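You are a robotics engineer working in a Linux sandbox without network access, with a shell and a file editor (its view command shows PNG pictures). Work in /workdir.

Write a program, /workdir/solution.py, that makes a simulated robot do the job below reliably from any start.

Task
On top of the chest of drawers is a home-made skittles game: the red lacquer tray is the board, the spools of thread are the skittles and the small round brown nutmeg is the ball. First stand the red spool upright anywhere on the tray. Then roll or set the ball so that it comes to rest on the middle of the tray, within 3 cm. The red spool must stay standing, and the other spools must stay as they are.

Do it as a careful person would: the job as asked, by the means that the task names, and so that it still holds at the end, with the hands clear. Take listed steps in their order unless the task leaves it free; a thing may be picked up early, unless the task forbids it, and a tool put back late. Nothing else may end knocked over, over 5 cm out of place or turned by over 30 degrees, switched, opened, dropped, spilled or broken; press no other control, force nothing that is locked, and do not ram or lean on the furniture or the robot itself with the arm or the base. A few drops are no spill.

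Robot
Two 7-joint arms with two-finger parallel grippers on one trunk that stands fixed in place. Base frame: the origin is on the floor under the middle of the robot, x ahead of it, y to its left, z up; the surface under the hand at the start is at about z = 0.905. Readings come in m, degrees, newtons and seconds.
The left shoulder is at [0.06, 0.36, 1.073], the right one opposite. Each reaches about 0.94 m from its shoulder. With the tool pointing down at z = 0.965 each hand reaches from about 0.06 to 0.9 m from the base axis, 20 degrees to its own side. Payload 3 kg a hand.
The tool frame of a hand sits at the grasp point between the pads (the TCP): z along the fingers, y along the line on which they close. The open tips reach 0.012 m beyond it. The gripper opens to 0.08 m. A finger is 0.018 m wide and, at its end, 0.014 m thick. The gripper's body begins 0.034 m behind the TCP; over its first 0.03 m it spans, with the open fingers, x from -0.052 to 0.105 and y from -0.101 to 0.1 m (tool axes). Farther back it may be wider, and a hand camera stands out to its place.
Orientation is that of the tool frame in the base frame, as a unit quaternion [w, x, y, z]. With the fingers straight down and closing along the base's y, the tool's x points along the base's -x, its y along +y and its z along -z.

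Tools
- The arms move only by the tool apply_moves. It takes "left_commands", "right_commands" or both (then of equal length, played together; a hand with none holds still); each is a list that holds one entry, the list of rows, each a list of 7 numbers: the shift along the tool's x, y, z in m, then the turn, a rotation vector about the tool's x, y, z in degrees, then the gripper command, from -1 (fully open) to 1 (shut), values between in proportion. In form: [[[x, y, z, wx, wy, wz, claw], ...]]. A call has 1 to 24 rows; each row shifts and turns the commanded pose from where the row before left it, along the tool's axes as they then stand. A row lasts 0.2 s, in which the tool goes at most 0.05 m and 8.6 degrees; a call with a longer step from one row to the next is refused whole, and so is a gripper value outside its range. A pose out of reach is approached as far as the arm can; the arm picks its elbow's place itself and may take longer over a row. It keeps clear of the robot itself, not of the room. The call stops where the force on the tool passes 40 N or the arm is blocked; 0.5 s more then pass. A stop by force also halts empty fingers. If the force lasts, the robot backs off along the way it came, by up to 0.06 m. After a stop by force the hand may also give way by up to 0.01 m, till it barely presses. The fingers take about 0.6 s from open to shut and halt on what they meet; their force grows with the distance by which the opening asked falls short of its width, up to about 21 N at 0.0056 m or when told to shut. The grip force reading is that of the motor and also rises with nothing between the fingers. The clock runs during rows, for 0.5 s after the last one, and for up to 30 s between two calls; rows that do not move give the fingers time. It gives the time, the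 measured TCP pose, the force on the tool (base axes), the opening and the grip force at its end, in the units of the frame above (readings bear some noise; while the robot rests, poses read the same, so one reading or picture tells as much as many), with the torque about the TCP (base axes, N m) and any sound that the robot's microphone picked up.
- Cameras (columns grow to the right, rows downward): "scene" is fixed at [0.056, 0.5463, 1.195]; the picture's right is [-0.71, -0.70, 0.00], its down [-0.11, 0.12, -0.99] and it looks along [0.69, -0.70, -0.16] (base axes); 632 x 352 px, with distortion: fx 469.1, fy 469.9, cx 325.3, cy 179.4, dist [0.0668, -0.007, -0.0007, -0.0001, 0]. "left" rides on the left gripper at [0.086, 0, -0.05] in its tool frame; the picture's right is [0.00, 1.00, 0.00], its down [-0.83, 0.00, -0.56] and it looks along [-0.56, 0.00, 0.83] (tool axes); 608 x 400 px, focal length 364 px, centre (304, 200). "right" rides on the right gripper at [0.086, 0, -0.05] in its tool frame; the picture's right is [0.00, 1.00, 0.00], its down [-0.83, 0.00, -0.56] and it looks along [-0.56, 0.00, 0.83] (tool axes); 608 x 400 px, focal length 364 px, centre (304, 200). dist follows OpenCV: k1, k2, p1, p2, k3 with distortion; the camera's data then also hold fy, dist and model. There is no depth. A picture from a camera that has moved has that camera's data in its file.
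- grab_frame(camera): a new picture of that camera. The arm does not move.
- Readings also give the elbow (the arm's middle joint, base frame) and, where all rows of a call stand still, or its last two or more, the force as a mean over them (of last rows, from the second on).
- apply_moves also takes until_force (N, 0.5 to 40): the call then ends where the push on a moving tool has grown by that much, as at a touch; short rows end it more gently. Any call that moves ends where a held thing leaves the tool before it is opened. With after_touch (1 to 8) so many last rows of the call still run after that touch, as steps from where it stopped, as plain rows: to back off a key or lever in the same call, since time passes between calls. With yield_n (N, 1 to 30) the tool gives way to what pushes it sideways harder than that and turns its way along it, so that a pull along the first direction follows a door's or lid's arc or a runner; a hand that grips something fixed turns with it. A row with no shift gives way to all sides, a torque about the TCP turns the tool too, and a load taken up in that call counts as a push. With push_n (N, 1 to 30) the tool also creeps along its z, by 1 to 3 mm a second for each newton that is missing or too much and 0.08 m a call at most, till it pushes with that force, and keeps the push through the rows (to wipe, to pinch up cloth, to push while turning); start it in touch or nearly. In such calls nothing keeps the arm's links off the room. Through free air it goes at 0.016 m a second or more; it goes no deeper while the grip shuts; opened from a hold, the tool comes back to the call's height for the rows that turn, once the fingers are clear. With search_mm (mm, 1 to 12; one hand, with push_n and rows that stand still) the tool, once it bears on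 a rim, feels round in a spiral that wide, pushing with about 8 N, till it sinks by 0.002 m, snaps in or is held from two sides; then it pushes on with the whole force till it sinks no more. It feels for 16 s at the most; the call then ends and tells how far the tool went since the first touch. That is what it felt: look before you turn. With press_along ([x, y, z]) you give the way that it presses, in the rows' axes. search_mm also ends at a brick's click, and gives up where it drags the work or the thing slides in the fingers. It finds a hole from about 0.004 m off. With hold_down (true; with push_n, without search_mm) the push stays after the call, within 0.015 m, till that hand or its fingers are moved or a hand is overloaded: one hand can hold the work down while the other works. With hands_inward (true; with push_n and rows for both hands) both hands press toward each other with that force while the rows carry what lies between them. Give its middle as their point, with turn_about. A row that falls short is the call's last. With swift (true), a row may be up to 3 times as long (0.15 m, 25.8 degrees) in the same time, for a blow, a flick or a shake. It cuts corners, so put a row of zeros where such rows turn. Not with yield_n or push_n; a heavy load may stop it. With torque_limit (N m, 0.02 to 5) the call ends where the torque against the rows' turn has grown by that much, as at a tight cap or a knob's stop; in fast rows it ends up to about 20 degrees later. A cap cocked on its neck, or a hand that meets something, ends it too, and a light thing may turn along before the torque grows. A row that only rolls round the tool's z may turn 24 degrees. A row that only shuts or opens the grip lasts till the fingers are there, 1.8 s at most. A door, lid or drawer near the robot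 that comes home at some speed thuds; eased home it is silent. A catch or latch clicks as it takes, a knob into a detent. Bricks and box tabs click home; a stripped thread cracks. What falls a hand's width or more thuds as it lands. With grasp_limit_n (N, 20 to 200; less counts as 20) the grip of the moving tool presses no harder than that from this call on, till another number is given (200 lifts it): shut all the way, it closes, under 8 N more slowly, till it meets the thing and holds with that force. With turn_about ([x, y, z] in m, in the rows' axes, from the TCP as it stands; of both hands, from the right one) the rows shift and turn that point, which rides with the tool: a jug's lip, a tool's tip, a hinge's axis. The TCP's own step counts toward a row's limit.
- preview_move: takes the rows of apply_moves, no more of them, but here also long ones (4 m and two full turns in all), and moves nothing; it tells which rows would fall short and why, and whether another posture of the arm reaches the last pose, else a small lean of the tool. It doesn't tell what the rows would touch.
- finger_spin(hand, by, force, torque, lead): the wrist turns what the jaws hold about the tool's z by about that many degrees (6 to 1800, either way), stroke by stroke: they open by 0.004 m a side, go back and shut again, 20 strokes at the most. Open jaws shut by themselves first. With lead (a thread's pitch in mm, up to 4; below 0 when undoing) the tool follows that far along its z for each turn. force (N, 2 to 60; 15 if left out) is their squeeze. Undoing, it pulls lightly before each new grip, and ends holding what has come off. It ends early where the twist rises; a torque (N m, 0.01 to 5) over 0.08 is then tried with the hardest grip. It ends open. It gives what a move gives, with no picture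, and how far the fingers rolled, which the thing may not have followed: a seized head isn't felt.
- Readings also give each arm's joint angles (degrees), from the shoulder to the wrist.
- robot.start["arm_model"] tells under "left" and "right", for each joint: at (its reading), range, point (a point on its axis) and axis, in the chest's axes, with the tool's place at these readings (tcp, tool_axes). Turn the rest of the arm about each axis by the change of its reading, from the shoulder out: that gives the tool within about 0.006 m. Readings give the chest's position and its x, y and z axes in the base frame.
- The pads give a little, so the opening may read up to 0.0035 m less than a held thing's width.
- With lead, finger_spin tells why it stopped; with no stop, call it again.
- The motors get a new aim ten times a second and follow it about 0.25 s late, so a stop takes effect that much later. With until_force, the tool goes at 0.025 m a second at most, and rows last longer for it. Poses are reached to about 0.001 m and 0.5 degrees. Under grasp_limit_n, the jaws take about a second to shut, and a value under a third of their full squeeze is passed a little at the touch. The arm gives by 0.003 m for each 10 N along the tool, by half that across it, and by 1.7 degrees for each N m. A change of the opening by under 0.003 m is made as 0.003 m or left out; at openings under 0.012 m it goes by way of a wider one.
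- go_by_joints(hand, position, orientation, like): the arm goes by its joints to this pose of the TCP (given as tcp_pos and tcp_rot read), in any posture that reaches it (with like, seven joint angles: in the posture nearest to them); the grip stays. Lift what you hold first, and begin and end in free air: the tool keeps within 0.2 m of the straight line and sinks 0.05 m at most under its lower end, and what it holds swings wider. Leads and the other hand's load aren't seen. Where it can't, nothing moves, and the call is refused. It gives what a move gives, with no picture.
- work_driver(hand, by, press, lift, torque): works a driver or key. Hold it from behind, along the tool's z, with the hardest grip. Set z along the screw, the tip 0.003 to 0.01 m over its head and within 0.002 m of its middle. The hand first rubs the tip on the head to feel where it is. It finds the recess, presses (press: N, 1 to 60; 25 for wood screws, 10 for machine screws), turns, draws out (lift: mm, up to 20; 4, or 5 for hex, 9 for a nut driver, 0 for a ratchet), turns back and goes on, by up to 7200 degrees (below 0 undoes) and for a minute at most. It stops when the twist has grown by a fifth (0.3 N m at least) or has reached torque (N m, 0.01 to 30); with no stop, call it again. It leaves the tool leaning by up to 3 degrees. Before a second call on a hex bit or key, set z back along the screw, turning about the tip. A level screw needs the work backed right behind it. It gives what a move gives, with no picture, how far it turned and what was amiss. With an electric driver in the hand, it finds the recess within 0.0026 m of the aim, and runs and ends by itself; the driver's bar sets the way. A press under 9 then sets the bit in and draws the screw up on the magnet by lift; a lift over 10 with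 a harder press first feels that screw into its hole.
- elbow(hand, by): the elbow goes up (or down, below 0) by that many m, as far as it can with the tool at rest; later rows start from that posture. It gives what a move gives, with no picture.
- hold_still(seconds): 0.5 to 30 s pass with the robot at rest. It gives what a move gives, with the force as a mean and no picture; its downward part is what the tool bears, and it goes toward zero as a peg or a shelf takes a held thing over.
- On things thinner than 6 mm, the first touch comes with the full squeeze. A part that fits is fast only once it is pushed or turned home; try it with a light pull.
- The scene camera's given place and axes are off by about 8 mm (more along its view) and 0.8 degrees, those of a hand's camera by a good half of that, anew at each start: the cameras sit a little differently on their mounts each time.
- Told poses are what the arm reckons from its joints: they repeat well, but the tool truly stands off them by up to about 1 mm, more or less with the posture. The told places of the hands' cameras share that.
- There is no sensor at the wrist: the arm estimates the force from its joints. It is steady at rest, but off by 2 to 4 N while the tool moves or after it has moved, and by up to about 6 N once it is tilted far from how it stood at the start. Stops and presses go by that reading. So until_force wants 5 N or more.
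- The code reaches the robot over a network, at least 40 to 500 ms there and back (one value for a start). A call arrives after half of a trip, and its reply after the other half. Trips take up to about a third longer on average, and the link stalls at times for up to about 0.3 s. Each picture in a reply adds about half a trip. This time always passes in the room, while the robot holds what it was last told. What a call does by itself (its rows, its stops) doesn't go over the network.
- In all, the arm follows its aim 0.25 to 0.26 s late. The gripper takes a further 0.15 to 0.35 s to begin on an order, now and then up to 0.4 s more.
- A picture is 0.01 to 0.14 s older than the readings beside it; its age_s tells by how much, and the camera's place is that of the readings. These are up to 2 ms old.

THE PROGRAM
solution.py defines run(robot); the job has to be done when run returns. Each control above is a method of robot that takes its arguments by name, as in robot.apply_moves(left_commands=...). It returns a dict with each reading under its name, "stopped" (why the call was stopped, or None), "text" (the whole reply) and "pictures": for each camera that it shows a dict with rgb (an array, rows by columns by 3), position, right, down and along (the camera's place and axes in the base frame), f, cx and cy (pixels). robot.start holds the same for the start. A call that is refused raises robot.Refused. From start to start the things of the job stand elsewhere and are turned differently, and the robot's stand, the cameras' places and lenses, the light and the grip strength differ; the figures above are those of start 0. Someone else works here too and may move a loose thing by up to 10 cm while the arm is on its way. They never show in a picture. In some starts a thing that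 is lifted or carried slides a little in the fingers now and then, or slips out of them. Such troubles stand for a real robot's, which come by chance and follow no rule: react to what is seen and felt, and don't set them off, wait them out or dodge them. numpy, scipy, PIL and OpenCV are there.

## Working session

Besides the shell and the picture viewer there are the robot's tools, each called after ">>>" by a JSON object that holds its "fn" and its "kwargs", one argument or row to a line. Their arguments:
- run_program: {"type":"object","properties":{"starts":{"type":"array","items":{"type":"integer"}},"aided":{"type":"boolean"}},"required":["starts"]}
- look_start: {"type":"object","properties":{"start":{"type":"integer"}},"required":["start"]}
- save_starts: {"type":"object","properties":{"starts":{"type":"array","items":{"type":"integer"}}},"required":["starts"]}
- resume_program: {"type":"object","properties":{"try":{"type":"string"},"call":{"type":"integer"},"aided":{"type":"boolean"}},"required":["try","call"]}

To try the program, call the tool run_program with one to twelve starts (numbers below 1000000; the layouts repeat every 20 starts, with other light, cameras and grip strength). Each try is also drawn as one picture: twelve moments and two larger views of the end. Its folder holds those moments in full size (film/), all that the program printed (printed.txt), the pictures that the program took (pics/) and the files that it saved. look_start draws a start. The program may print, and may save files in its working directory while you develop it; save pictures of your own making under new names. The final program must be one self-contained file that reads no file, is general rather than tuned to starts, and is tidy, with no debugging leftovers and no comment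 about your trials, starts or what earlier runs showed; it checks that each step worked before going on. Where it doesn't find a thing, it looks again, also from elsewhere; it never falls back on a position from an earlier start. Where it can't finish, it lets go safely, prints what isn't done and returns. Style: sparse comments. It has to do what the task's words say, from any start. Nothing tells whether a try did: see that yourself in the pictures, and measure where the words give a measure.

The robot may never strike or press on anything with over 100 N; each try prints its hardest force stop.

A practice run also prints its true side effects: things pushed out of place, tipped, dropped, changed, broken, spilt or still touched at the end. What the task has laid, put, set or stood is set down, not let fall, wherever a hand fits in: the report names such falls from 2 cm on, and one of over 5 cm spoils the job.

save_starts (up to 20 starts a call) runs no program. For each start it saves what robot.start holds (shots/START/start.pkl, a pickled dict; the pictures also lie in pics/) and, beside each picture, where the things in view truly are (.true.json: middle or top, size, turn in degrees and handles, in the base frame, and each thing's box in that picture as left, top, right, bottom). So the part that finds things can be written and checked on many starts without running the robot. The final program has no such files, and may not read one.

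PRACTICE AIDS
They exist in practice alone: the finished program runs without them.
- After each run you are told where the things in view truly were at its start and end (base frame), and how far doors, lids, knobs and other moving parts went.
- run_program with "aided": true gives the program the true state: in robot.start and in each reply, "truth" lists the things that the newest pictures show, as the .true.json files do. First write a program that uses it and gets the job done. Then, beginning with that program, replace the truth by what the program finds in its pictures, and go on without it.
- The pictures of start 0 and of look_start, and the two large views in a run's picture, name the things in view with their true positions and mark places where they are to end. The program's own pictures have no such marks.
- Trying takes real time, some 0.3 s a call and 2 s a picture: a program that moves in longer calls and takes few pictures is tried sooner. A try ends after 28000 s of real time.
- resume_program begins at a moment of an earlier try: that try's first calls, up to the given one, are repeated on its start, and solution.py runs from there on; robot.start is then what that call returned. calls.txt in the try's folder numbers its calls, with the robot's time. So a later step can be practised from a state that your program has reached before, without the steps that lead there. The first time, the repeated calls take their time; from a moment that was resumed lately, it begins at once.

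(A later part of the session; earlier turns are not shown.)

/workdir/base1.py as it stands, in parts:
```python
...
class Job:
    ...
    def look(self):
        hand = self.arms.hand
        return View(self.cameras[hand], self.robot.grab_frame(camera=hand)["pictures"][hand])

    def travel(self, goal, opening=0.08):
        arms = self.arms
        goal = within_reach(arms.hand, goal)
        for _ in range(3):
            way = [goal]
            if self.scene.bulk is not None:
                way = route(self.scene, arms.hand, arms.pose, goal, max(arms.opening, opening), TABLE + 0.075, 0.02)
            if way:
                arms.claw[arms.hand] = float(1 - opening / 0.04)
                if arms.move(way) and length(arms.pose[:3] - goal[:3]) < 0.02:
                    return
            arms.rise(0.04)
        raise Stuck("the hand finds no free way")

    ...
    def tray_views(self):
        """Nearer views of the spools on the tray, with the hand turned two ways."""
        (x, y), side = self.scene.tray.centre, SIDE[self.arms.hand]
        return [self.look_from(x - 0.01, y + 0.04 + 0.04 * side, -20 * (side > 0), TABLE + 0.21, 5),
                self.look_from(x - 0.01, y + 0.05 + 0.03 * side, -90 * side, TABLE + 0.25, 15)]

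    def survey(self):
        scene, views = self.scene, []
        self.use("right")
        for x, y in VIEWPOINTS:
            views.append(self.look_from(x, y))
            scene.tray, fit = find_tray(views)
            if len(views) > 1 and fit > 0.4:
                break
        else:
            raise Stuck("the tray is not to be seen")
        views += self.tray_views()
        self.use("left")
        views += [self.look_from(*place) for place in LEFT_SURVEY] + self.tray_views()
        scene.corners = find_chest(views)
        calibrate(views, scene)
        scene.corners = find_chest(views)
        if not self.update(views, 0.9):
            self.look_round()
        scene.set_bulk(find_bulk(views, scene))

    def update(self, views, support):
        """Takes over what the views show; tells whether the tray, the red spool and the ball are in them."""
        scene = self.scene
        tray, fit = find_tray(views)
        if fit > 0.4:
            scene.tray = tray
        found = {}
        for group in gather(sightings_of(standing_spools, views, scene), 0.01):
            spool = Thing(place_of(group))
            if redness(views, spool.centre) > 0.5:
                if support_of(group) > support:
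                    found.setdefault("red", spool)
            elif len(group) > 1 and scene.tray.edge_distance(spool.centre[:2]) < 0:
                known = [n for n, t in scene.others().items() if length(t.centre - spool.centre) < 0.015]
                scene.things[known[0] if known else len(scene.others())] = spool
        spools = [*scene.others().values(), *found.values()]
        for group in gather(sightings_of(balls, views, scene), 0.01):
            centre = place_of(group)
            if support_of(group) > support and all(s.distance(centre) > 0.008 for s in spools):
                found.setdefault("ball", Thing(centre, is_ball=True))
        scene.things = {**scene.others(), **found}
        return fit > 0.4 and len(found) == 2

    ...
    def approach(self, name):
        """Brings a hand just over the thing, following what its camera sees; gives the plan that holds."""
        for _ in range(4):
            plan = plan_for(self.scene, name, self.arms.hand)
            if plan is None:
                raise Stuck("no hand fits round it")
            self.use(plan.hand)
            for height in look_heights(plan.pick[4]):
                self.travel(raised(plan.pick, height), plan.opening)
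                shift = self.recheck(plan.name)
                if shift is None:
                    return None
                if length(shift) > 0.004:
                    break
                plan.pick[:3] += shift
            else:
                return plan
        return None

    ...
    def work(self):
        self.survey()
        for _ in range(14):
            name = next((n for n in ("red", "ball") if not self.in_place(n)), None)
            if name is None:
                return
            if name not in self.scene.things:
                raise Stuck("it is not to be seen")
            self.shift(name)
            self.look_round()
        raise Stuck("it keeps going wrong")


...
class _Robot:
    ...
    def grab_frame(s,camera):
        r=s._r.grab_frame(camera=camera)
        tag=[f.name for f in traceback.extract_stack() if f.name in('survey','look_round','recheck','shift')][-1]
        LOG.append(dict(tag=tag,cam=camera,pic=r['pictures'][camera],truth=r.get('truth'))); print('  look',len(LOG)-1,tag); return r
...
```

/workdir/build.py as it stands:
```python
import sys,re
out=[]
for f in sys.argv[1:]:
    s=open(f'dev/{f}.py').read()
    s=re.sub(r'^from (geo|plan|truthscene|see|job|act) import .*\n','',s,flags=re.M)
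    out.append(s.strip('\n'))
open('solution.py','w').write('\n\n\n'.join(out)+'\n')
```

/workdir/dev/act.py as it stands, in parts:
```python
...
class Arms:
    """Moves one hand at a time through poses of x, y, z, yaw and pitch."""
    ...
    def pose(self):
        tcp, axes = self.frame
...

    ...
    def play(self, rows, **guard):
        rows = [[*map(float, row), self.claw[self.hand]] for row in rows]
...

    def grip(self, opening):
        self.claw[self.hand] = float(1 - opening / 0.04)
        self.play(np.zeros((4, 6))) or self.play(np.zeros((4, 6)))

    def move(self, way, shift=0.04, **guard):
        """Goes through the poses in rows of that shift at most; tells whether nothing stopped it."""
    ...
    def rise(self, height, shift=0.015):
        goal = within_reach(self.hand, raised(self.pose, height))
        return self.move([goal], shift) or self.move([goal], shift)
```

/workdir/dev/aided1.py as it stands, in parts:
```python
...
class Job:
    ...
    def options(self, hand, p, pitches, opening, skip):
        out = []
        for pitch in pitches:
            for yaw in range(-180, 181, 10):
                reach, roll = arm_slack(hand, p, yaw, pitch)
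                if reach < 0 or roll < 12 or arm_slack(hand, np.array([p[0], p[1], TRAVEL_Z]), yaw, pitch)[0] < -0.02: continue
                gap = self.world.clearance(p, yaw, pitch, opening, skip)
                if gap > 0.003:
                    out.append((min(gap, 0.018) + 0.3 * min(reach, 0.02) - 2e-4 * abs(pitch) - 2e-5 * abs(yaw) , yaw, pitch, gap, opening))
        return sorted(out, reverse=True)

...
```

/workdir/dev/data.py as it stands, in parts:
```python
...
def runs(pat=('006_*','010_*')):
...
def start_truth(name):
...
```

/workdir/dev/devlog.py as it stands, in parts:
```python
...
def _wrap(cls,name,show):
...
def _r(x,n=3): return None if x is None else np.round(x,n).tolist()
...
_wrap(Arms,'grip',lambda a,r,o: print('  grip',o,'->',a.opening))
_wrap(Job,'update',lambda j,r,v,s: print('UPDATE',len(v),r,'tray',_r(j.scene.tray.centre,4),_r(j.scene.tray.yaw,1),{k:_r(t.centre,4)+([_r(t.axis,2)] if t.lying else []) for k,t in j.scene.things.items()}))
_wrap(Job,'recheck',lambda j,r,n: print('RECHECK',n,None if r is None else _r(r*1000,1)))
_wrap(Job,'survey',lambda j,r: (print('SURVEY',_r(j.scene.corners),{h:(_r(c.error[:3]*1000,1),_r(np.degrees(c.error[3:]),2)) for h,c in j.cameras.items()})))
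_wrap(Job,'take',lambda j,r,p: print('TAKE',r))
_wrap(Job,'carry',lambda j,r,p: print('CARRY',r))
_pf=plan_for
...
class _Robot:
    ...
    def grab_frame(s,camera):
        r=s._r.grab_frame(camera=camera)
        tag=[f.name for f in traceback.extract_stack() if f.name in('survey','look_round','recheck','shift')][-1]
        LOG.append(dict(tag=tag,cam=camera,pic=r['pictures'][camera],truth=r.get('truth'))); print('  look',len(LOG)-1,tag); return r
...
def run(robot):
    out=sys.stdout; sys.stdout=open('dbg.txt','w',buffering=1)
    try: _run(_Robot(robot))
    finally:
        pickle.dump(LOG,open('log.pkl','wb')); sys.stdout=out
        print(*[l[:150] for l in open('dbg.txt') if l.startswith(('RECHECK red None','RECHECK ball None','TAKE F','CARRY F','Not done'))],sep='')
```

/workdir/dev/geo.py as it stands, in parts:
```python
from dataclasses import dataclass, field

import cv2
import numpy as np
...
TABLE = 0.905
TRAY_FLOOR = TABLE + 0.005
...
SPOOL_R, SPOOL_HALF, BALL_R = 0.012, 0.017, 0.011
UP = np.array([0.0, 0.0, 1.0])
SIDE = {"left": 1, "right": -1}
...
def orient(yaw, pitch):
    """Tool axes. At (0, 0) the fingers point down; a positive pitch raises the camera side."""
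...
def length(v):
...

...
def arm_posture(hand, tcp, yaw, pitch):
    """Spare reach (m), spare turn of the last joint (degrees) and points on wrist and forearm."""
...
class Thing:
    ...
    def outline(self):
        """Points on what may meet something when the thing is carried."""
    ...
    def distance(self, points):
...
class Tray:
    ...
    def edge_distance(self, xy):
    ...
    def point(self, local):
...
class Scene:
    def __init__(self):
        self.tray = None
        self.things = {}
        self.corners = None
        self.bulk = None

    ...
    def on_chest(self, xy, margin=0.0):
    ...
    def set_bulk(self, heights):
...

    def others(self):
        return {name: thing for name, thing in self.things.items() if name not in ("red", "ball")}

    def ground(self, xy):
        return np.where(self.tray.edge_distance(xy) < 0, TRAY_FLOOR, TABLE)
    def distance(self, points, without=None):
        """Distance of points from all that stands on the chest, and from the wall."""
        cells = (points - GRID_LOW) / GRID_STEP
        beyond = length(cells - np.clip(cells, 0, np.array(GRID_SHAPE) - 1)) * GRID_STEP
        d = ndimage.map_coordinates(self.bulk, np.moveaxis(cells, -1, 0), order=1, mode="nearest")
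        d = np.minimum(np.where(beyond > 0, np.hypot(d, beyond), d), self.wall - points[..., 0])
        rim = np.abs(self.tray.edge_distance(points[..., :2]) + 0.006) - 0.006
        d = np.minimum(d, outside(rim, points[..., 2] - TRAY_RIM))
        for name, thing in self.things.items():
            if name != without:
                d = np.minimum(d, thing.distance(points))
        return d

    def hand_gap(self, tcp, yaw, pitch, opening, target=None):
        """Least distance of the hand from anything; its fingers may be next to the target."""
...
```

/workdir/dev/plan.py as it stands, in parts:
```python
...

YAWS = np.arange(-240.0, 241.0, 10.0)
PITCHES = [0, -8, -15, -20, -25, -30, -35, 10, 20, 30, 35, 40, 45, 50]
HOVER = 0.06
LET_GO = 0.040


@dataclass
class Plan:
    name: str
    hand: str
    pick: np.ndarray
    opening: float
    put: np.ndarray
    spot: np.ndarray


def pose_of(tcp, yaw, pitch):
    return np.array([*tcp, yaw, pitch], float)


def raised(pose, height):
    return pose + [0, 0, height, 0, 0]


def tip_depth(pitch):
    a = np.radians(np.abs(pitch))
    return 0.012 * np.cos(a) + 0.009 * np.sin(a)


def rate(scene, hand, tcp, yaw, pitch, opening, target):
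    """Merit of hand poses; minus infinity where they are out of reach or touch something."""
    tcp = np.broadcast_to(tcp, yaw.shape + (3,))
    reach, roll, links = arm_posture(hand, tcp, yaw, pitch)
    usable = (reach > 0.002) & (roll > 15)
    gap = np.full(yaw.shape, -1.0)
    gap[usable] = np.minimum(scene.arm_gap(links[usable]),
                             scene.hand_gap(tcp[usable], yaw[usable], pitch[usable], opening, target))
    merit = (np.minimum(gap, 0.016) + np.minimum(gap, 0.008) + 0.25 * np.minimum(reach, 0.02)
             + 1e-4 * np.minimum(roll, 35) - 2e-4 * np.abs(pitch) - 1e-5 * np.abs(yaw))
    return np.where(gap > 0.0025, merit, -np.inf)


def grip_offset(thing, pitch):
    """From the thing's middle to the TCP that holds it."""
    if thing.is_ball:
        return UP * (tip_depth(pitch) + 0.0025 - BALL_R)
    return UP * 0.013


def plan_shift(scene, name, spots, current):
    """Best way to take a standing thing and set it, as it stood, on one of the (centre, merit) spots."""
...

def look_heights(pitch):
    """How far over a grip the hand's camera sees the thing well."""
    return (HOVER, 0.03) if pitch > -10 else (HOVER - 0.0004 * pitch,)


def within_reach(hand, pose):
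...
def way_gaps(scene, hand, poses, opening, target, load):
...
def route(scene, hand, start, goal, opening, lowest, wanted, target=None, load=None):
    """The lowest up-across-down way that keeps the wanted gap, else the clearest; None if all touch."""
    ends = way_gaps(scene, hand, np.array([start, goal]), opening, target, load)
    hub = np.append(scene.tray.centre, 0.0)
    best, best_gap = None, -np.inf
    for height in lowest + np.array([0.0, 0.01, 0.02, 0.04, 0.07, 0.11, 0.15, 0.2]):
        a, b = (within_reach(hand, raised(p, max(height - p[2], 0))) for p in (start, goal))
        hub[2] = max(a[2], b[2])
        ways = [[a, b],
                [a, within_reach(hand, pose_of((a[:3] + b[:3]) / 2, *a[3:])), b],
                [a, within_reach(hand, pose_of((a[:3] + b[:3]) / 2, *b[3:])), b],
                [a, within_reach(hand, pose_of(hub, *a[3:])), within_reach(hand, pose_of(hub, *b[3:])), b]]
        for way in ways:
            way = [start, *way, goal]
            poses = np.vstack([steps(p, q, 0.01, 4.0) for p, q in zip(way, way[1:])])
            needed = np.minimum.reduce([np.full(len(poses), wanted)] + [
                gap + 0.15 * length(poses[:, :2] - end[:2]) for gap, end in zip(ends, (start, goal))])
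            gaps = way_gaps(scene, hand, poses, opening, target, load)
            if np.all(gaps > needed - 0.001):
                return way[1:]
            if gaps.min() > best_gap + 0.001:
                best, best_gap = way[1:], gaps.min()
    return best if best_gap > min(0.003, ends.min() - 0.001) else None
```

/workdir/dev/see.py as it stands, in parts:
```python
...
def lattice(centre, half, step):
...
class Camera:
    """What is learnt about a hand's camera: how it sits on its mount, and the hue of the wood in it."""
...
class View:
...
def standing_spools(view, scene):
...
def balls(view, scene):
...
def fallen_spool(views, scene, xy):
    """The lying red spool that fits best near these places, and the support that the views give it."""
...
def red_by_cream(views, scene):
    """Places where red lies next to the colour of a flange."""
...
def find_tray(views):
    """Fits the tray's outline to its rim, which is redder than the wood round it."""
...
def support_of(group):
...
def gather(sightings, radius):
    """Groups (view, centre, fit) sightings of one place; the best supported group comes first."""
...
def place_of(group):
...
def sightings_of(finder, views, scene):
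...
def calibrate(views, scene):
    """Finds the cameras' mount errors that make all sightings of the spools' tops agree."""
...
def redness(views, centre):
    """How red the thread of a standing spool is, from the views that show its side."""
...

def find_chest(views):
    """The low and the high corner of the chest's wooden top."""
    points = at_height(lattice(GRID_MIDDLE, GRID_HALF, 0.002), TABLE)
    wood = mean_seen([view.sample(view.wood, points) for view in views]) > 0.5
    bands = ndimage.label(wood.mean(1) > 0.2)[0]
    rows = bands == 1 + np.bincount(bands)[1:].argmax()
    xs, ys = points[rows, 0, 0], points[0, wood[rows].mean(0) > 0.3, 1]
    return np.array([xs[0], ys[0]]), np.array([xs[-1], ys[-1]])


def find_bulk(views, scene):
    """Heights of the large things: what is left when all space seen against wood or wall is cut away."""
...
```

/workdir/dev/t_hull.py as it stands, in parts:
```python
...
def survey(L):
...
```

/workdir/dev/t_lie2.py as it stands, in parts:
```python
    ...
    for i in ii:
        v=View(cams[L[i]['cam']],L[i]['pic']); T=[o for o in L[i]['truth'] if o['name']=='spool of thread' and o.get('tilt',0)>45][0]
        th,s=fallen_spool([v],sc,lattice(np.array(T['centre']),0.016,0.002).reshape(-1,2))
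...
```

```bash
cd /workdir/dev && cat t_plan.py && python3 - <<'E'
s=open('plan.py').read()
a=s.index('YAWS = '); b=s.index('def pose_of')
s=s[:a]+'''YAWS = np.arange(-240.0, 241.0, 10.0)
PITCHES = [0, -8, -15, -20, -25, -30, -35, 10, 20, 30, 35, 40, 45, 50]
RIGHTINGS = [(-30, 55), (-22, 55), (-30, 45), (-15, 58), (45, -35), (38, -35), (48, -27)]
HOVER = 0.06
LET_GO = 0.040
# Grips: the opening, the thing's offset along the tool's x and y, and a bonus.
PLAIN_GRIPS = [(0.050, 0.0, 0.0, 0.0), (0.036, 0.0, 0.0, -0.006)]
AWKWARD_GRIPS = [(0.036, -0.004, 0.0, 0.0), (0.036, 0.004, 0.0, 0.0),
                 (0.080, 0.0, -0.024, -0.02), (0.080, 0.0, 0.024, -0.02)]


@dataclass
class Hold:
    """A way to take a thing: `middle` is its middle in tool axes, `rest` that middle's height once put down."""
    yaws: np.ndarray
    pitch: float
    put_pitch: float
    middle: np.ndarray
    rest: float


@dataclass
class Plan:
    name: str
    hand: str
    pick: np.ndarray
    opening: float
    put: np.ndarray
    load: np.ndarray


'''+s[b:]
a=s.index('def tip_depth'); b=s.index('def rate')
s=s[:a]+'''def lowest_grip(pitch):
    """Height of the TCP over the ground when the finger tips are just clear of it."""
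    a = np.radians(abs(pitch))
    return 0.012 * np.cos(a) + 0.009 * np.sin(a) + 0.0025


def holds_standing(thing):
    for pitch in PITCHES:
        above, rest = (lowest_grip(pitch) - BALL_R, BALL_R) if thing.is_ball else (0.013, SPOOL_HALF)
        yield Hold(YAWS, pitch, pitch, -above * UP @ orient(0, pitch), rest)


def yaws_along(thing, aside=0.0):
    return (np.degrees(np.arctan2(thing.axis[1], thing.axis[0])) + aside) % 180 + np.arange(-360, 360, 180)


def holds_righting(thing):
    """Takes a lying spool near one end and turns that end up."""
    for pitch, put_pitch in RIGHTINGS:
        swing = np.radians(put_pitch - pitch)
        middle = np.array([0.011 * np.sign(swing), 0.0, SPOOL_R - lowest_grip(pitch)]) @ orient(0, pitch)
        rest = SPOOL_HALF * abs(np.sin(swing)) + SPOOL_R * np.cos(swing)
        yield Hold(yaws_along(thing), pitch, put_pitch, middle, rest)


def holds_lying(thing, aside):
    for pitch in (0, -20, 20, 40):
        middle = (SPOOL_R - lowest_grip(pitch)) * UP @ orient(0, pitch)
        yield Hold(yaws_along(thing, aside), pitch, pitch, middle, SPOOL_R)


'''+s[b:]
a=s.index('def grip_offset'); b=s.index('def look_heights')
s=s[:a]+'''def plan_shift(scene, name, holds, grips, spots, current, failed):
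    """Best way to take a thing and set it on one of the (xy, merit) spots; None if there is none."""
    thing = scene.things[name]
    best, best_merit = None, -np.inf
    for hold, hand in product(holds, SIDE):
        picks = []
        for opening, x, y, bonus in grips:
            tcp = thing.centre - orient(hold.yaws, hold.pitch) @ (hold.middle + [x, y, 0])
            merit = rate(scene, hand, tcp, hold.yaws, hold.pitch, opening, name) + bonus
            merit += 0.002 * (hand == current) - sum(0.02 * ((hold.yaws - yaw + 25) % 180 < 50) for yaw in failed)
            if merit.max() + 0.03 > best_merit:
                picks.append((opening, tcp, merit))
        for xy, worth in spots if picks else []:
            ends = np.append(xy, scene.ground(xy) + hold.rest) - orient(YAWS, hold.put_pitch) @ hold.middle
            put = rate(scene, hand, ends, YAWS, hold.put_pitch, LET_GO, name)
            for opening, tcp, pick in picks:
                total = pick[:, None] + 0.6 * put + worth - 2e-5 * np.abs(hold.yaws[:, None] - YAWS)
                i, j = np.unravel_index(np.argmax(total), total.shape)
                if total[i, j] > best_merit:
                    load = (thing.outline() - thing.centre) @ orient(hold.yaws[i], hold.pitch) + hold.middle
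                    best_merit = total[i, j]
                    best = Plan(name, hand, pose_of(tcp[i], hold.yaws[i], hold.pitch), opening,
                                pose_of(ends[j], YAWS[j], hold.put_pitch), load)
    return best


def spool_spots(scene, places):
    """The free ones of these places on the tray; those off the ball's way to the middle count more."""
    ball, spots = scene.things.get("ball"), []
    for xy in scene.tray.point(list(places)):
        if scene.distance(np.array([[*xy, TRAY_FLOOR + SPOOL_HALF]]), "red")[0] > 0.035:
            worth = -0.02 * length(xy - scene.things["red"].centre[:2])
            if ball:
                way = np.linspace(ball.centre[:2], scene.tray.centre, 30)
                worth += 0.25 * min(length(way - xy).min(), 0.06)
            spots.append((xy, worth))
    return spots


def plan_for(scene, name, current, failed):
    """Plans the thing's next move; `failed` lists the yaws at which the hand has missed it."""
    thing = scene.things[name]
    ends = product((-0.065, 0.0, 0.065), (-0.105, 0.105))
    spots = [(scene.tray.centre, 0.0)] if thing.is_ball else spool_spots(scene, ends)
    if thing.lying:
        open_ground = spool_spots(scene, product((-0.02, 0.02), (-0.04, 0.0, 0.04)))
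        choices = [(holds_righting(thing), PLAIN_GRIPS, spots),
                   (holds_lying(thing, 0), PLAIN_GRIPS, open_ground),
                   (holds_lying(thing, 90), [(0.050, x, 0.0, 0.0) for x in (0.0, -0.004, 0.004)], open_ground)]
    else:
        choices = [(holds_standing(thing), grips, spots) for grips in (PLAIN_GRIPS, AWKWARD_GRIPS)]
    return next(filter(None, (plan_shift(scene, name, *choice, current, failed) for choice in choices)), None)


'''+s[b:]
s=s.replace('''    tcp = np.broadcast_to(tcp, yaw.shape + (3,))
    reach, roll, links = arm_posture(hand, tcp, yaw, pitch)''','''    reach, roll, links = arm_posture(hand, tcp, yaw, pitch)''')
s=s.replace("scene.hand_gap(tcp[usable], yaw[usable], pitch[usable], opening, target))","scene.hand_gap(tcp[usable], yaw[usable], pitch, opening, target))")
s=s.replace("2e-4 * np.abs(pitch)","2e-4 * abs(pitch)")
s=s.replace("usable = (reach > 0.002) & (roll > 15)","usable = (reach > 0.002) & (roll > 15) & (np.abs(yaw) <= YAWS.max())")
open('plan.py','w').write(s)
g=open('geo.py').read()
g=g.replace("from dataclasses import dataclass, field\n","from dataclasses import dataclass, field\nfrom itertools import product\n")
open('geo.py','w').write(g)
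E
cat > t_mc.py <<'E'
from t_hull import *
import plan as P
from plan import *
import collections,os
rng=np.random.default_rng(int(sys.argv[2]) if len(sys.argv)>2 else 0); mode=sys.argv[1]
scs=[]
if os.path.exists('/workdir/pics/scs.pkl'): scs=pickle.load(open('/workdir/pics/scs.pkl','rb'))
else:
    for name,L in runs(['011_*','012_*']):
        cams,V,sc=survey(L); sc.set_bulk(find_bulk(V,sc)); T=start_truth(name)
        sp=sorted([o for o in T if o['name']=='spool of thread'],key=lambda o:(o['centre'][2],o['centre'][1]))
        for n,o in zip(['red',0,1,2],sp): sc.things[n]=Thing(np.array(o['centre']))
        sc.things['ball']=Thing(np.array([o for o in T if o['name']=='nutmeg'][0]['centre']),is_ball=True); scs.append((name,sc))
    pickle.dump(scs,open('/workdir/pics/scs.pkl','wb'))
cnt=collections.Counter(); calls=[]
_ps=P.plan_shift
def ps(*a): calls.append(1); return _ps(*a)
P.plan_shift=ps
for name,sc in scs:
    base=dict(sc.things)
    for k in range(25):
        sc.things=dict(base); nm='ball' if mode.startswith('ball') else 'red'
        while True:
            a=rng.uniform(0,2*np.pi)
            xy=base[nm].centre[:2]+rng.uniform(0.05,0.1)*np.array([np.cos(a),np.sin(a)]) if mode in('ball','red') else np.array([rng.uniform(0.45,0.78),rng.uniform(sc.tray.centre[1]-0.16,0.25)])
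            a=rng.uniform(0,np.pi)
            t=Thing(np.append(xy,sc.ground(xy)+(BALL_R if nm=='ball' else SPOOL_R if mode=='lie' else SPOOL_HALF)),np.array([np.cos(a),np.sin(a),0]) if mode=='lie' else UP,nm=='ball')
            pts=t.centre+np.outer([-0.008,0,0.008],t.axis) if mode=='lie' else t.centre[None]*[1,1,0]+[0,0,0.92]
            if sc.on_chest(xy,0.015) and sc.distance(pts,nm).min()>0.0125: break
        sc.things[nm]=t; calls.clear(); t0=time.time(); p=plan_for(sc,nm,'left',[]); dt=time.time()-t0
        key=len(calls) if p else 'none'
        if p:
            w=route(sc,p.hand,p.pick,raised(p.put,0.015),0.024,p.pick[2]+0.028,0.008,nm,p.load)
            h=None if w is None else round(max(q[2] for q in w)-p.pick[2],2)
            cnt['lift',h]+=1
            if mode=='lie' and key==1: cnt['turn',p.pick[4],p.put[4]]+=1
        cnt[key]+=1
        if key!=1: print(name,key,(xy*1000).round(),'edge',round(float(sc.tray.edge_distance(xy)),3),'clear',round(sc.distance(t.centre[None],nm)[0],3),p and (p.opening,p.pick[3:]),round(dt,1))
print(mode,sorted(cnt.items(),key=str))
E
python3 t_mc.py ball | tail -15
```

```text
import sys,json,time; sys.path.insert(0,'dev')
from geo import *; from truthscene import *; from plan import *
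np.set_printoptions(precision=3,suppress=True)
for i in [0,2,5,6,11,12,15,19,100,119]:
    s=scene_from(json.load(open(f'shots/{i%100}/pics/000_scene.true.json'))['things'])
    if i==100: s.things['ball'].centre=np.array([0.785,0.099,0.916])
    if i==119: s.things['red'].centre=np.array([0.603,0.221,0.922])
    for name in ('red','ball'):
        t=time.time()
        spots=spool_spots(s) if name=='red' else [(np.append(s.tray.centre,TRAY_FLOOR+BALL_R),0)]
        p=plan_shift(s,name,spots,'right'); t1=time.time()
        if p is None: print(i,name,None); continue
        load=(box((-.012,.012),(-.012,.012),(-.017,-.017),.012) if name=='red' else box((-.007,.007),(-.007,.007),(-.011,-.011),.014))
        load=(load-grip_offset(s.things[name],p.pick[4]))@orient(*p.pick[3:])
        w=route(s,p.hand,p.pick,raised(p.put,0.02),0.024,p.pick[2]+0.03,0.008,name,load)
        w0=route(s,p.hand,np.array([0.34,0.48*SIDE[p.hand],1.26,0,0]),within_reach(p.hand,raised(p.pick,HOVER)),0.05,TABLE+0.075,0.02)
        print(i,name,p.hand,p.pick,p.opening,p.put,round(t1-t,2),w and (len(w),round(w[0][2]-p.pick[2],3)),w0 and (len(w0),round(w0[-2][2],3)),round(time.time()-t1,2))
        s.things[name].centre=p.put[:3]-grip_offset(s.things[name],p.pick[4])
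011_start40 2 [770.  55.] edge 0.031 clear 0.031 (0.08, array([-20., -20.])) 0.3
011_start40 2 [734.  52.] edge 0.027 clear 0.027 (0.08, array([-20.,  -8.])) 0.3
011_start46 2 [764.  93.] edge 0.018 clear 0.018 (0.08, array([  0., -15.])) 0.2
011_start46 none [758. 247.] edge 0.172 clear 0.055 None 0.2
011_start46 2 [732. 102.] edge 0.026 clear 0.026 (0.08, array([0., 0.])) 0.3
011_start46 2 [728.  95.] edge 0.02 clear 0.02 (0.08, array([-10.,   0.])) 0.3
ball [('none', 1), (('lift', np.float64(0.03)), 133), (('lift', np.float64(0.04)), 2), (('lift', np.float64(0.05)), 14), (1, 144), (2, 5)]
```

```bash
cd /workdir/dev && (python3 t_mc.py red | tail -12 > /tmp/a.txt & python3 t_mc.py lie | tail -32 > /tmp/b.txt; wait; cat /tmp/a.txt /tmp/b.txt)
```

```text
red [(('lift', np.float64(0.03)), 148), (('lift', np.float64(0.04)), 2), (1, 150)]
012_start42 none [751. 157.] edge 0.126 clear 0.043 None 0.0
012_start42 none [ 777. -137.] edge 0.079 clear 0.045 None 0.0
012_start42 3 [743.  56.] edge 0.049 clear 0.049 (0.05, array([-25.9, -20. ])) 0.1
012_start42 3 [728. -20.] edge 0.029 clear 0.029 (0.05, array([-4.3,  0. ])) 0.1
012_start42 none [ 719. -162.] edge 0.021 clear 0.021 None 0.0
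012_start47 none [ 513. -183.] edge -0.036 clear 0.024 None 0.0
012_start47 none [775. -16.] edge 0.076 clear 0.047 None 0.0
012_start47 3 [767.  66.] edge 0.068 clear 0.055 (0.05, array([  2.7, -20. ])) 0.1
012_start47 none [665. -99.] edge -0.034 clear 0.015 None 0.0
012_start47 none [610. 250.] edge 0.139 clear 0.052 None 0.0
012_start47 none [747.  -6.] edge 0.048 clear 0.048 None 0.0
012_start47 none [ 745. -135.] edge 0.047 clear 0.047 None 0.0
012_start47 none [ 668. -175.] edge -0.031 clear 0.019 None 0.0
012_start47 none [ 643. -161.] edge -0.055 clear 0.027 None 0.0
012_start53 none [ 511. -167.] edge 0.029 clear 0.029 None 0.0
012_start53 3 [574. -28.] edge -0.034 clear 0.022 (0.05, array([ -5., -20.])) 0.1
012_start53 none [507. 168.] edge 0.151 clear 0.025 None 0.0
012_start53 none [571. -91.] edge -0.031 clear 0.019 None 0.0
012_start53 none [ 460. -264.] edge 0.079 clear 0.022 None 0.0
012_start53 2 [731.  58.] edge 0.033 clear 0.033 (0.036, array([ 49.4, -20. ])) 0.1
012_start53 none [516. 211.] edge 0.19 clear 0.044 None 0.0
012_start53 none [623. 226.] edge 0.201 clear 0.024 None 0.0
012_start53 none [702. 170.] edge 0.145 clear 0.076 None 0.0
012_start58 none [501. 245.] edge 0.223 clear 0.013 None 0.0
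012_start58 none [ 719. -251.] edge -0.039 clear 0.027 None 0.0
012_start58 none [ 455. -239.] edge 0.063 clear 0.021 None 0.1
012_start58 none [ 461. -201.] edge 0.057 clear 0.029 None 0.1
012_start58 none [717. 199.] edge 0.174 clear 0.047 None 0.0
012_start58 3 [558. 171.] edge 0.146 clear 0.079 (0.05, array([90.,  0.])) 0.1
012_start58 none [549.  46.] edge 0.02 clear 0.02 None 0.0
012_start58 2 [714. 159.] edge 0.134 clear 0.087 (0.05, array([-42.5,   0. ])) 0.0
lie [('none', 37), (('lift', None), 10), (('lift', np.float64(0.03)), 74), (('lift', np.float64(0.04)), 15), (('lift', np.float64(0.05)), 13), (('lift', np.float64(0.18)), 1), (('turn', np.float64(-15.0), np.float64(58.0)), 49), (('turn', np.float64(-22.0), np.float64(55.0)), 17), (('turn', np.float64(-30.0), np.float64(45.0)), 2), (('turn', np.float64(38.0), np.float64(-35.0)), 24), (('turn', np.float64(45.0), np.float64(-35.0)), 2), (('turn', np.float64(48.0), np.float64(-27.0)), 2), (1, 96), (2, 5), (3, 12)]
```

```bash
cd /workdir/dev && python3 - <<'E'
s=open('plan.py').read()
s=s.replace('''def yaws_along(thing, aside=0.0):
    return (np.degrees(np.arctan2(thing.axis[1], thing.axis[0])) + aside) % 180 + np.arange(-360, 360, 180)
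''','''def yaws_along(thing, *turns):
    heading = np.degrees(np.arctan2(thing.axis[1], thing.axis[0]))
    return np.add.outer((heading + np.array(turns)) % 180, np.arange(-360, 360, 180)).ravel()
''')
s=s.replace("yield Hold(yaws_along(thing), pitch, put_pitch, middle, rest)","yield Hold(yaws_along(thing, 0), pitch, put_pitch, middle, rest)")
s=s.replace('''def holds_lying(thing, aside):
    for pitch in (0, -20, 20, 40):
        middle = (SPOOL_R - lowest_grip(pitch)) * UP @ orient(0, pitch)
        yield Hold(yaws_along(thing, aside), pitch, pitch, middle, SPOOL_R)
''','''def holds_lying(thing, *turns):
    for pitch in PITCHES:
        middle = (SPOOL_R - lowest_grip(pitch)) * UP @ orient(0, pitch)
        yield Hold(yaws_along(thing, *turns), pitch, pitch, middle, SPOOL_R)
''')
s=s.replace('''                   (holds_lying(thing, 0), PLAIN_GRIPS, open_ground),
                   (holds_lying(thing, 90), [(0.050, x, 0.0, 0.0) for x in (0.0, -0.004, 0.004)], open_ground)]''','''                   (holds_lying(thing, 0, 90), PLAIN_GRIPS[:1], open_ground),
                   (holds_lying(thing, 0), PLAIN_GRIPS[1:], open_ground),
                   (holds_lying(thing, -25, -12, 12, 25, 65, 78, 102, 115), PLAIN_GRIPS[:1], open_ground)]''')
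open('plan.py','w').write(s)
t=open('t_mc.py').read()
t=t.replace("np.array([rng.uniform(0.45,0.78),rng.uniform(sc.tray.centre[1]-0.16,0.25)])","(base['red'].centre[:2]+rng.uniform(0,1)*(sc.tray.point([rng.choice([-0.065,0]),rng.choice([-0.105,0.105,0.105])])-base['red'].centre[:2])+rng.normal(0,0.025,2))")
t=t.replace("            cnt['lift',h]+=1","            cnt['lift',h]+=1\n            if w is None: print('NOROUTE',name,p.hand,p.pick*[1e3,1e3,1e3,1,1],p.put*[1e3,1e3,1e3,1,1],way_gaps(sc,p.hand,np.array([p.pick,raised(p.put,0.015)]),0.024,nm,p.load)*1000)")
open('t_mc.py','w').write(t)
E
python3 t_mc.py lie | grep -v ' [234] \['
```

```text
011_start40 none [ 696. -246.] edge -0.06 clear 0.045 None 0.1
NOROUTE 011_start40 left [ 615.3 -196.3  927.   -12.4  -22. ] [ 596.2 -243.2  941.1   60.    55. ] [16.4 22.2]
011_start46 none [599.  41.] edge -0.031 clear 0.019 None 0.1
011_start46 none [600.  95.] edge 0.019 clear 0.019 None 0.1
NOROUTE 011_start46 left [ 626.8 -158.5  926.4  -38.   -15. ] [ 623.  -193.8  941.6   60.    58. ] [15.3 19.8]
011_start46 none [608.  47.] edge -0.028 clear 0.016 None 0.1
NOROUTE 012_start42 left [ 592.6 -212.   926.4  -60.1  -15. ] [ 513.7 -220.1  941.6   30.    58. ] [ 9.6 19.1]
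NOROUTE 012_start53 left [ 592.6 -161.   927.   -91.4  -22. ] [ 595.5 -242.8  941.1   60.    55. ] [13.1 22.4]
NOROUTE 012_start53 left [ 635.5 -177.8  927.   -72.   -22. ] [ 595.5 -242.8  941.1   60.    55. ] [17.5 22.4]
NOROUTE 012_start58 left [ 608.8 -148.6  926.4  -38.6  -15. ] [ 573.4 -244.   941.6   50.    58. ] [18.5 12.8]
NOROUTE 012_start58 left [ 633.5 -166.5  926.4  -12.3  -15. ] [ 573.4 -244.   941.6   50.    58. ] [18.5 12.8]
lie [('none', 4), (('lift', None), 7), (('lift', np.float64(0.03)), 99), (('lift', np.float64(0.04)), 32), (('lift', np.float64(0.05)), 7), (('lift', np.float64(0.14)), 1), (('turn', np.float64(-15.0), np.float64(58.0)), 68), (('turn', np.float64(-22.0), np.float64(55.0)), 29), (('turn', np.float64(-30.0), np.float64(45.0)), 1), (('turn', np.float64(38.0), np.float64(-35.0)), 29), (1, 127), (2, 12), (4, 7)]
```

```bash
cd /workdir/dev && python3 - <<'E'
s=open('plan.py').read()
s=s.replace('''        ways = [[a, b],
                [a, within_reach(hand, pose_of((a[:3] + b[:3]) / 2, *a[3:])), b],
                [a, within_reach(hand, pose_of((a[:3] + b[:3]) / 2, *b[3:])), b],
                [a, within_reach(hand, pose_of(hub, *a[3:])), within_reach(hand, pose_of(hub, *b[3:])), b]]
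        for way in ways:
            way = [start, *way, goal]
''','''        half = (a[:3] + b[:3]) / 2
        for between in ([], [pose_of(half, *a[3:])], [pose_of(half, *b[3:])], np.linspace(a, b, 7)[1:-1],
                        np.linspace(pose_of(hub, *a[3:]), pose_of(hub, *b[3:]), 5)):
            way = [start, a, *(within_reach(hand, p) for p in between), b, goal]
''')
open('plan.py','w').write(s)
E
(python3 t_mc.py lie | grep -v ' [234] \[' > /tmp/a.txt &  python3 t_mc.py lie 1| grep -v ' [234] \[' > /tmp/b.txt; wait; cat /tmp/a.txt /tmp/b.txt)
```

```text
011_start40 none [ 696. -246.] edge -0.06 clear 0.045 None 0.1
011_start46 none [599.  41.] edge -0.031 clear 0.019 None 0.1
011_start46 none [600.  95.] edge 0.019 clear 0.019 None 0.1
011_start46 none [608.  47.] edge -0.028 clear 0.016 None 0.1
lie [('none', 4), (('lift', np.float64(0.03)), 105), (('lift', np.float64(0.04)), 33), (('lift', np.float64(0.05)), 7), (('lift', np.float64(0.14)), 1), (('turn', np.float64(-15.0), np.float64(58.0)), 68), (('turn', np.float64(-22.0), np.float64(55.0)), 29), (('turn', np.float64(-30.0), np.float64(45.0)), 1), (('turn', np.float64(38.0), np.float64(-35.0)), 29), (1, 127), (2, 12), (4, 7)]
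011_start46 none [609.  44.] edge -0.032 clear 0.02 None 0.1
012_start58 none [562.  48.] edge 0.023 clear 0.023 None 0.1
012_start58 none [572.  -0.] edge -0.026 clear 0.014 None 0.1
012_start58 none [ 556. -244.] edge -0.038 clear 0.026 None 0.1
lie [('none', 4), (('lift', np.float64(0.03)), 110), (('lift', np.float64(0.04)), 34), (('lift', np.float64(0.05)), 1), (('lift', np.float64(0.14)), 1), (('turn', np.float64(-15.0), np.float64(58.0)), 63), (('turn', np.float64(-22.0), np.float64(55.0)), 28), (('turn', np.float64(-30.0), np.float64(45.0)), 4), (('turn', np.float64(38.0), np.float64(-35.0)), 29), (('turn', np.float64(48.0), np.float64(-27.0)), 1), (1, 125), (2, 17), (4, 4)]
```

```bash
cd /workdir/dev && python3 - <<'E'
s=open('plan.py').read()
s=s.replace('''AWKWARD_GRIPS = [(0.036, -0.004, 0.0, 0.0), (0.036, 0.004, 0.0, 0.0),
                 (0.080, 0.0, -0.024, -0.02), (0.080, 0.0, 0.024, -0.02)]''','''AWKWARD_GRIPS = [grip for side in (-1, 1) for grip in (
    (0.036, 0.004 * side, 0.0, 0.0), (0.044, 0.0, 0.007 * side, 0.0), (0.080, 0.0, 0.024 * side, -0.015))]''')
open('plan.py','w').write(s)
E
cat > job.py <<'E'
from geo import *
from plan import *
from see import *
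from act import *


# ---------------------------------------------------------------- the job

HIGH = TABLE + 0.345
VIEWPOINTS = [(0.45, 0.08), (0.56, -0.08), (0.60, 0.14), (0.43, -0.14), (0.50, 0.30), (0.55, -0.28)]
LEFT_SURVEY = [(0.54, 0.48, -35), (0.47, 0.34, 0), (0.62, 0.30, 0), (0.45, 0.18, 0), (0.60, 0.12, 0)]
STEPS = {"red": "stand the red spool on the tray", "ball": "set the ball on the middle of the tray"}


class Stuck(Exception):
    pass


class Job:
    def __init__(self, robot):
        self.robot = robot
        self.arms = Arms(robot)
        self.scene = Scene()
        self.cameras = {hand: Camera() for hand in SIDE}
        self.set_down = set()
        self.missed_at = []

    def look(self):
        hand = self.arms.hand
        return View(self.cameras[hand], self.robot.grab_frame(camera=hand)["pictures"][hand])

    def travel(self, goal, opening=0.08):
        arms = self.arms
        goal = within_reach(arms.hand, goal)
        for _ in range(3):
            way = [goal]
            if self.scene.bulk is not None:
                widest = max(arms.opening, opening)
                way = route(self.scene, arms.hand, arms.pose, goal, widest, TABLE + 0.075, 0.02)
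            if way:
                arms.aim_jaws(opening)
                if arms.move(way) and length(arms.pose[:3] - goal[:3]) < 0.02:
                    return
            arms.rise(0.04)
        raise Stuck("the hand finds no free way")

    def look_from(self, x, y, yaw=0, z=HIGH, pitch=15):
        self.travel(pose_of((x, y, z), yaw, pitch))
        return self.look()

    def use(self, hand):
        if hand != self.arms.hand:
            self.travel(pose_of((0.34, 0.48 * SIDE[self.arms.hand], HIGH), 0, 0))
            self.arms.hand = hand

    def tray_views(self):
        """Nearer views of the spools on the tray, with the hand turned two ways."""
        (x, y), side = self.scene.tray.centre, SIDE[self.arms.hand]
        return [self.look_from(x - 0.01, y + 0.04 + 0.04 * side, -20 * (side > 0), TABLE + 0.21, 5),
                self.look_from(x - 0.01, y + 0.05 + 0.03 * side, -90 * side, TABLE + 0.25, 15)]

    def survey(self):
        scene, views = self.scene, []
        self.use("right")
        for x, y in VIEWPOINTS:
            views.append(self.look_from(x, y))
            scene.tray, fit = find_tray(views)
            if len(views) > 1 and fit > 0.4:
                break
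        else:
            raise Stuck("the tray is not to be seen")
        views += self.tray_views()
        self.use("left")
        views += [self.look_from(*place) for place in LEFT_SURVEY] + self.tray_views()
        scene.corners = find_chest(views)
        calibrate(views, scene)
        scene.corners = find_chest(views)
        if not self.update(views, 0.9):
            self.look_round()
        scene.set_bulk(find_bulk(views, scene))

    def update(self, views, least):
        """Takes over what the views show; tells whether the tray, the red spool and the ball are in them."""
        scene = self.scene
        tray, fit = find_tray(views)
        if fit > 0.4:
            scene.tray = tray
        red, others = find_spools(views, scene, least)
        for spool in others:
            known = [n for n, old in scene.others().items() if length(old.centre - spool.centre) < 0.015]
            if known or not self.set_down:
                scene.things[known[0] if known else len(scene.others())] = spool
        found = {"red": red, "ball": find_ball(views, scene, least, [red, *others])}
        scene.things = {name: thing for name, thing in {**scene.things, **found}.items() if thing}
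        return fit > 0.4 and all(found.values())

    def look_round(self):
        views = []
        for x, y in VIEWPOINTS:
            views.append(self.look_from(x, y))
            if len(views) > 1 and self.update(views, 0.9):
                return
        self.update(views, 0.4)

    def approach(self, name):
        """Brings a hand just over the thing, following what its camera sees; gives the plan that holds."""
        scene = self.scene
        for _ in range(4):
            plan = plan_for(scene, name, self.arms.hand, self.missed_at)
            if plan is None:
                raise Stuck("no hand fits round it")
            self.use(plan.hand)
            for height in look_heights(plan.pick[4]):
                self.travel(raised(plan.pick, height), plan.opening)
                old = scene.things[name]
                new = find_again(self.look(), scene, old)
                if new is None:
                    return None
                scene.things[name] = new
                if length(new.centre - old.centre) > 0.004 or abs(new.axis @ old.axis) < 0.99:
                    break
                plan.pick[:3] += new.centre - old.centre
            else:
                return plan
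        return None

    def take(self, plan):
        arms = self.arms
        arms.move([raised(plan.pick, min(arms.pose[2] - plan.pick[2], 0.03))], 0.015)
        arms.move([plan.pick], 0.01, until_force=10)
        if length(arms.pose[:3] - plan.pick[:3]) < 0.004:
            arms.grip(0)
            if not arms.holding:
                arms.grip(plan.opening)
        self.missed_at = [] if arms.holding else self.missed_at + [plan.pick[3]]
        return arms.holding

    def carry(self, plan, goal):
        """Takes the held thing to just over the goal, low over the ground in case it slips."""
        arms = self.arms
        for _ in range(3):
            way = route(self.scene, arms.hand, arms.pose, raised(goal, 0.015), 0.024, plan.pick[2] + 0.028,
                        0.008, plan.name, plan.load)
            if way is None:
                return False
            if arms.move(way[:1], 0.012) and arms.holding and arms.move(way[1:], 0.02) and arms.holding:
                return True
            arms.wait(1.0)
            if not arms.holding:
                return False
        return False

    def put_down(self, pose):
        """Lowers the held thing to the touch and lets go; tells whether it was held to the end."""
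        arms = self.arms
        for _ in range(4):
            before = arms.pose[2]
            arms.move([raised(pose, -0.004)], 0.003, until_force=6)
            if arms.pose[2] < pose[2] + 0.003 or before - arms.pose[2] < 0.003 or not arms.holding:
                break
        held = arms.holding
        if held:
            arms.grip(LET_GO)
        return held

    def let_go(self):
        """Sets down whatever is still held, right below the hand, and draws the hand up."""
        arms = self.arms
        if arms.holding:
            self.put_down(pose_of((*arms.pose[:2], TABLE + 0.02), *arms.pose[3:]))
        arms.rise(HOVER)

    def shift(self, name):
        plan = self.approach(name)
        if plan is None:
            return
        self.set_down &= {"red"} - {name}
        if self.take(plan):
            if self.carry(plan, plan.put):
                if self.put_down(plan.put):
                    self.set_down.add(name)
            elif self.arms.holding:
                self.carry(plan, plan.pick)
        self.let_go()

    def in_place(self, name):
        thing, tray = self.scene.things.get(name), self.scene.tray
        if thing is None or thing.lying or name not in self.set_down:
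            return False
        off_middle = length(thing.centre[:2] - tray.centre)
        if thing.is_ball:
            return off_middle < 0.015
        return off_middle > 0.05 and tray.edge_distance(thing.centre[:2]) < -0.02

    def open_steps(self):
        return [name for name in STEPS if not self.in_place(name)]

    def work(self):
        self.survey()
        for _ in range(16):
            name = self.open_steps()[0]
            if name in self.scene.things:
                self.shift(name)
            self.look_round()
            if not self.open_steps():
                return
        raise Stuck("it keeps going wrong")


def run(robot):
    job = Job(robot)
    try:
        job.work()
    except (Stuck, robot.Refused) as trouble:
        print(f"Not done: {'; '.join(STEPS[name] for name in job.open_steps())} ({trouble}).")
        job.let_go()
E
python3 - <<'E'
s=open('see.py').read()
s=s.replace('''def find_chest(views):''','''def find_spools(views, scene, least):
    """The red spool, standing or lying (None if the views give it too little support), and the others."""
    red, best = fallen_spool(views, scene, red_by_cream(views, scene))
    if best < least + 0.45:
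        red, best = None, least
    others = []
    for group in gather(sightings_of(standing_spools, views, scene), 0.01):
        spool = Thing(place_of(group))
        if redness(views, spool.centre) > 0.5:
            if support_of(group) > best:
                red, best = spool, support_of(group)
        elif len(group) > 1 and scene.tray.edge_distance(spool.centre[:2]) < 0:
            others.append(spool)
    return red, [spool for spool in others if red is None or length(spool.centre - red.centre) > 0.022]


def find_ball(views, scene, least, spools):
    for group in gather(sightings_of(balls, views, scene), 0.01):
        centre = place_of(group)
        if support_of(group) > least and all(spool.distance(centre) > 0.008 for spool in spools if spool):
            return Thing(centre, is_ball=True)
    return None


def find_again(view, scene, thing):
    """The ball or the red spool as one near view shows it; None if it has left its place."""
    if thing.lying:
        spool, support = fallen_spool([view], scene, lattice(thing.centre, 0.012, 0.002).reshape(-1, 2))
        return spool if support > 0.6 else None
    if thing.is_ball:
        seen = balls(view, scene)
    else:
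        seen = [s for s in standing_spools(view, scene) if redness([view], s[0]) > 0.5]
    seen = [(centre, fit) for centre, fit in seen if length(centre - thing.centre) < 0.02]
    return Thing(max(seen, key=lambda s: s[1])[0], is_ball=thing.is_ball) if seen else None


def find_chest(views):''')
open('see.py','w').write(s)
a=open('act.py').read()
a=a.replace('''    def grip(self, opening):
        self.claw[self.hand] = float(1 - opening / 0.04)
        self.play(np.zeros((4, 6))) or self.play(np.zeros((4, 6)))
''','''    def wait(self, seconds):
        self.state = self.robot.hold_still(seconds=seconds)

    def aim_jaws(self, opening):
        self.claw[self.hand] = float(np.clip(1 - opening / 0.04, -1, 1))

    def grip(self, opening):
        self.aim_jaws(opening)
        if not self.play(np.zeros((4, 6))):
            self.play(np.zeros((4, 6)))
''')
a=a.replace('''        return self.move([goal], shift) or self.move([goal], shift)''','''        if not self.move([goal], shift):
            self.move([goal], shift)''')
open('act.py','w').write(a)
E
```

```text
(no output)
```

```bash
cd /workdir/dev && python3 - <<'E'
s=open('job.py').read()
s=s.replace('''        for spool in others:
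            known = [n for n, old in scene.others().items() if length(old.centre - spool.centre) < 0.015]
            if known or not self.set_down:
                scene.things[known[0] if known else len(scene.others())] = spool
        found = {"red": red, "ball": find_ball(views, scene, least, [red, *others])}
        scene.things = {name: thing for name, thing in {**scene.things, **found}.items() if thing}
        return fit > 0.4 and all(found.values())
''','''        scene.others = self.skittles + others
        found = {"red": red, "ball": find_ball(views, scene, least, [red, *scene.others])}
        scene.things = {name: thing for name, thing in found.items() if thing}
        return fit > 0.4 and len(scene.things) == 2
''')
s=s.replace('''        if not self.update(views, 0.9):
            self.look_round()
        scene.set_bulk(find_bulk(views, scene))
''','''        all_seen = self.update(views, 0.9)
        self.skittles = scene.others
        scene.set_bulk(find_bulk(views, scene))
        if not all_seen:
            self.look_round()
''')
s=s.replace("        self.set_down = set()\n","        self.skittles = []\n        self.set_down = set()\n")
s=s.replace('''self.set_down &= {"red"} - {name}''','''self.set_down -= {name, "ball"}''')
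s=s.replace('''            if name in self.scene.things:
                self.shift(name)
            self.look_round()
''','''            if name in self.scene.things:
                self.shift(name)
                self.look_round()
            else:
                self.use("left" if self.arms.hand == "right" else "right")
                self.look_round()
                if name not in self.scene.things:
                    raise Stuck("it is not to be seen")
''')
open('job.py','w').write(s)
g=open('geo.py').read()
g=g.replace('''        self.things = {}
''','''        self.things = {}
        self.others = []
''')
g=g.replace('''    def others(self):
        return {name: thing for name, thing in self.things.items() if name not in ("red", "ball")}

''','')
g=g.replace('''        for name, thing in self.things.items():
            if name != without:
                d = np.minimum(d, thing.distance(points))
''','''        for thing in self.others + [thing for name, thing in self.things.items() if name != without]:
            d = np.minimum(d, thing.distance(points))
''')
open('geo.py','w').write(g)
d=open('devlog.py').read()
d=d.replace("for k,t in j.scene.things.items()}))","for k,t in j.scene.things.items()},len(j.scene.others)))")
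d=d.replace("_wrap(Job,'recheck',lambda j,r,n: print('RECHECK',n,None if r is None else _r(r*1000,1)))","""_fa=find_again
def find_again(v,s,t):
    r=_fa(v,s,t); print('RECHECK','ball' if t.is_ball else 'red',None if r is None else _r((r.centre-t.centre)*1000,1)); return r""")
d=d.replace("_wrap(Job,'carry',lambda j,r,p: print('CARRY',r))","_wrap(Job,'carry',lambda j,r,p,g: print('CARRY',r,p.name))\n_wrap(Job,'put_down',lambda j,r,p: print('PUT',r))")
d=d.replace("('survey','look_round','recheck','shift')","('survey','look_round','approach')")
d=d.replace("'CARRY F',","'CARRY F','PUT F',")
open('devlog.py','w').write(d)
E
cat > exp3.py <<'E'
def topple(j, rng):
    a,s=j.arms,j.scene
    for _ in range(4):
        plan=j.approach('red')
        if plan and j.take(plan): break
        a.rise(0.06); j.look_round()
    a.rise(0.05)
    for _ in range(500):
        xy=plan.pick[:2]+rng.uniform(0,1)*(plan.put[:2]-plan.pick[:2])+rng.normal(0,0.02,2)
        yaw=rng.uniform(-180,180); pitch=plan.pick[4]+48
        pose=pose_of([*xy,float(s.ground(xy))+0.036],yaw,pitch)
        if s.distance(np.append(xy,0.925)[None],'red')[0]<0.025 or any(length(t.centre[:2]-xy)<0.07 for t in s.others): continue
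        if not np.isfinite(rate(s,a.hand,pose[None,:3],pose[3:4],pose[4],0.05,'red')[0]): continue
        way=route(s,a.hand,a.pose,pose,0.03,1.0,0.01,'red')
        if way: break
    a.move(way); a.grip(0.05); a.rise(0.07); print('TOPPLED at',pose)
_sv=Job.survey
def _survey(j):
    _sv(j); topple(j,np.random.default_rng(int(j.scene.things['red'].centre[0]*1e5))); j.look_round()
Job.survey=_survey
E
cd .. && python3 build.py geo see plan act job devlog exp3 && python3 -c "import solution" && python3 -m pyflakes solution.py 2>/dev/null | head
```

```text
(no output)
```

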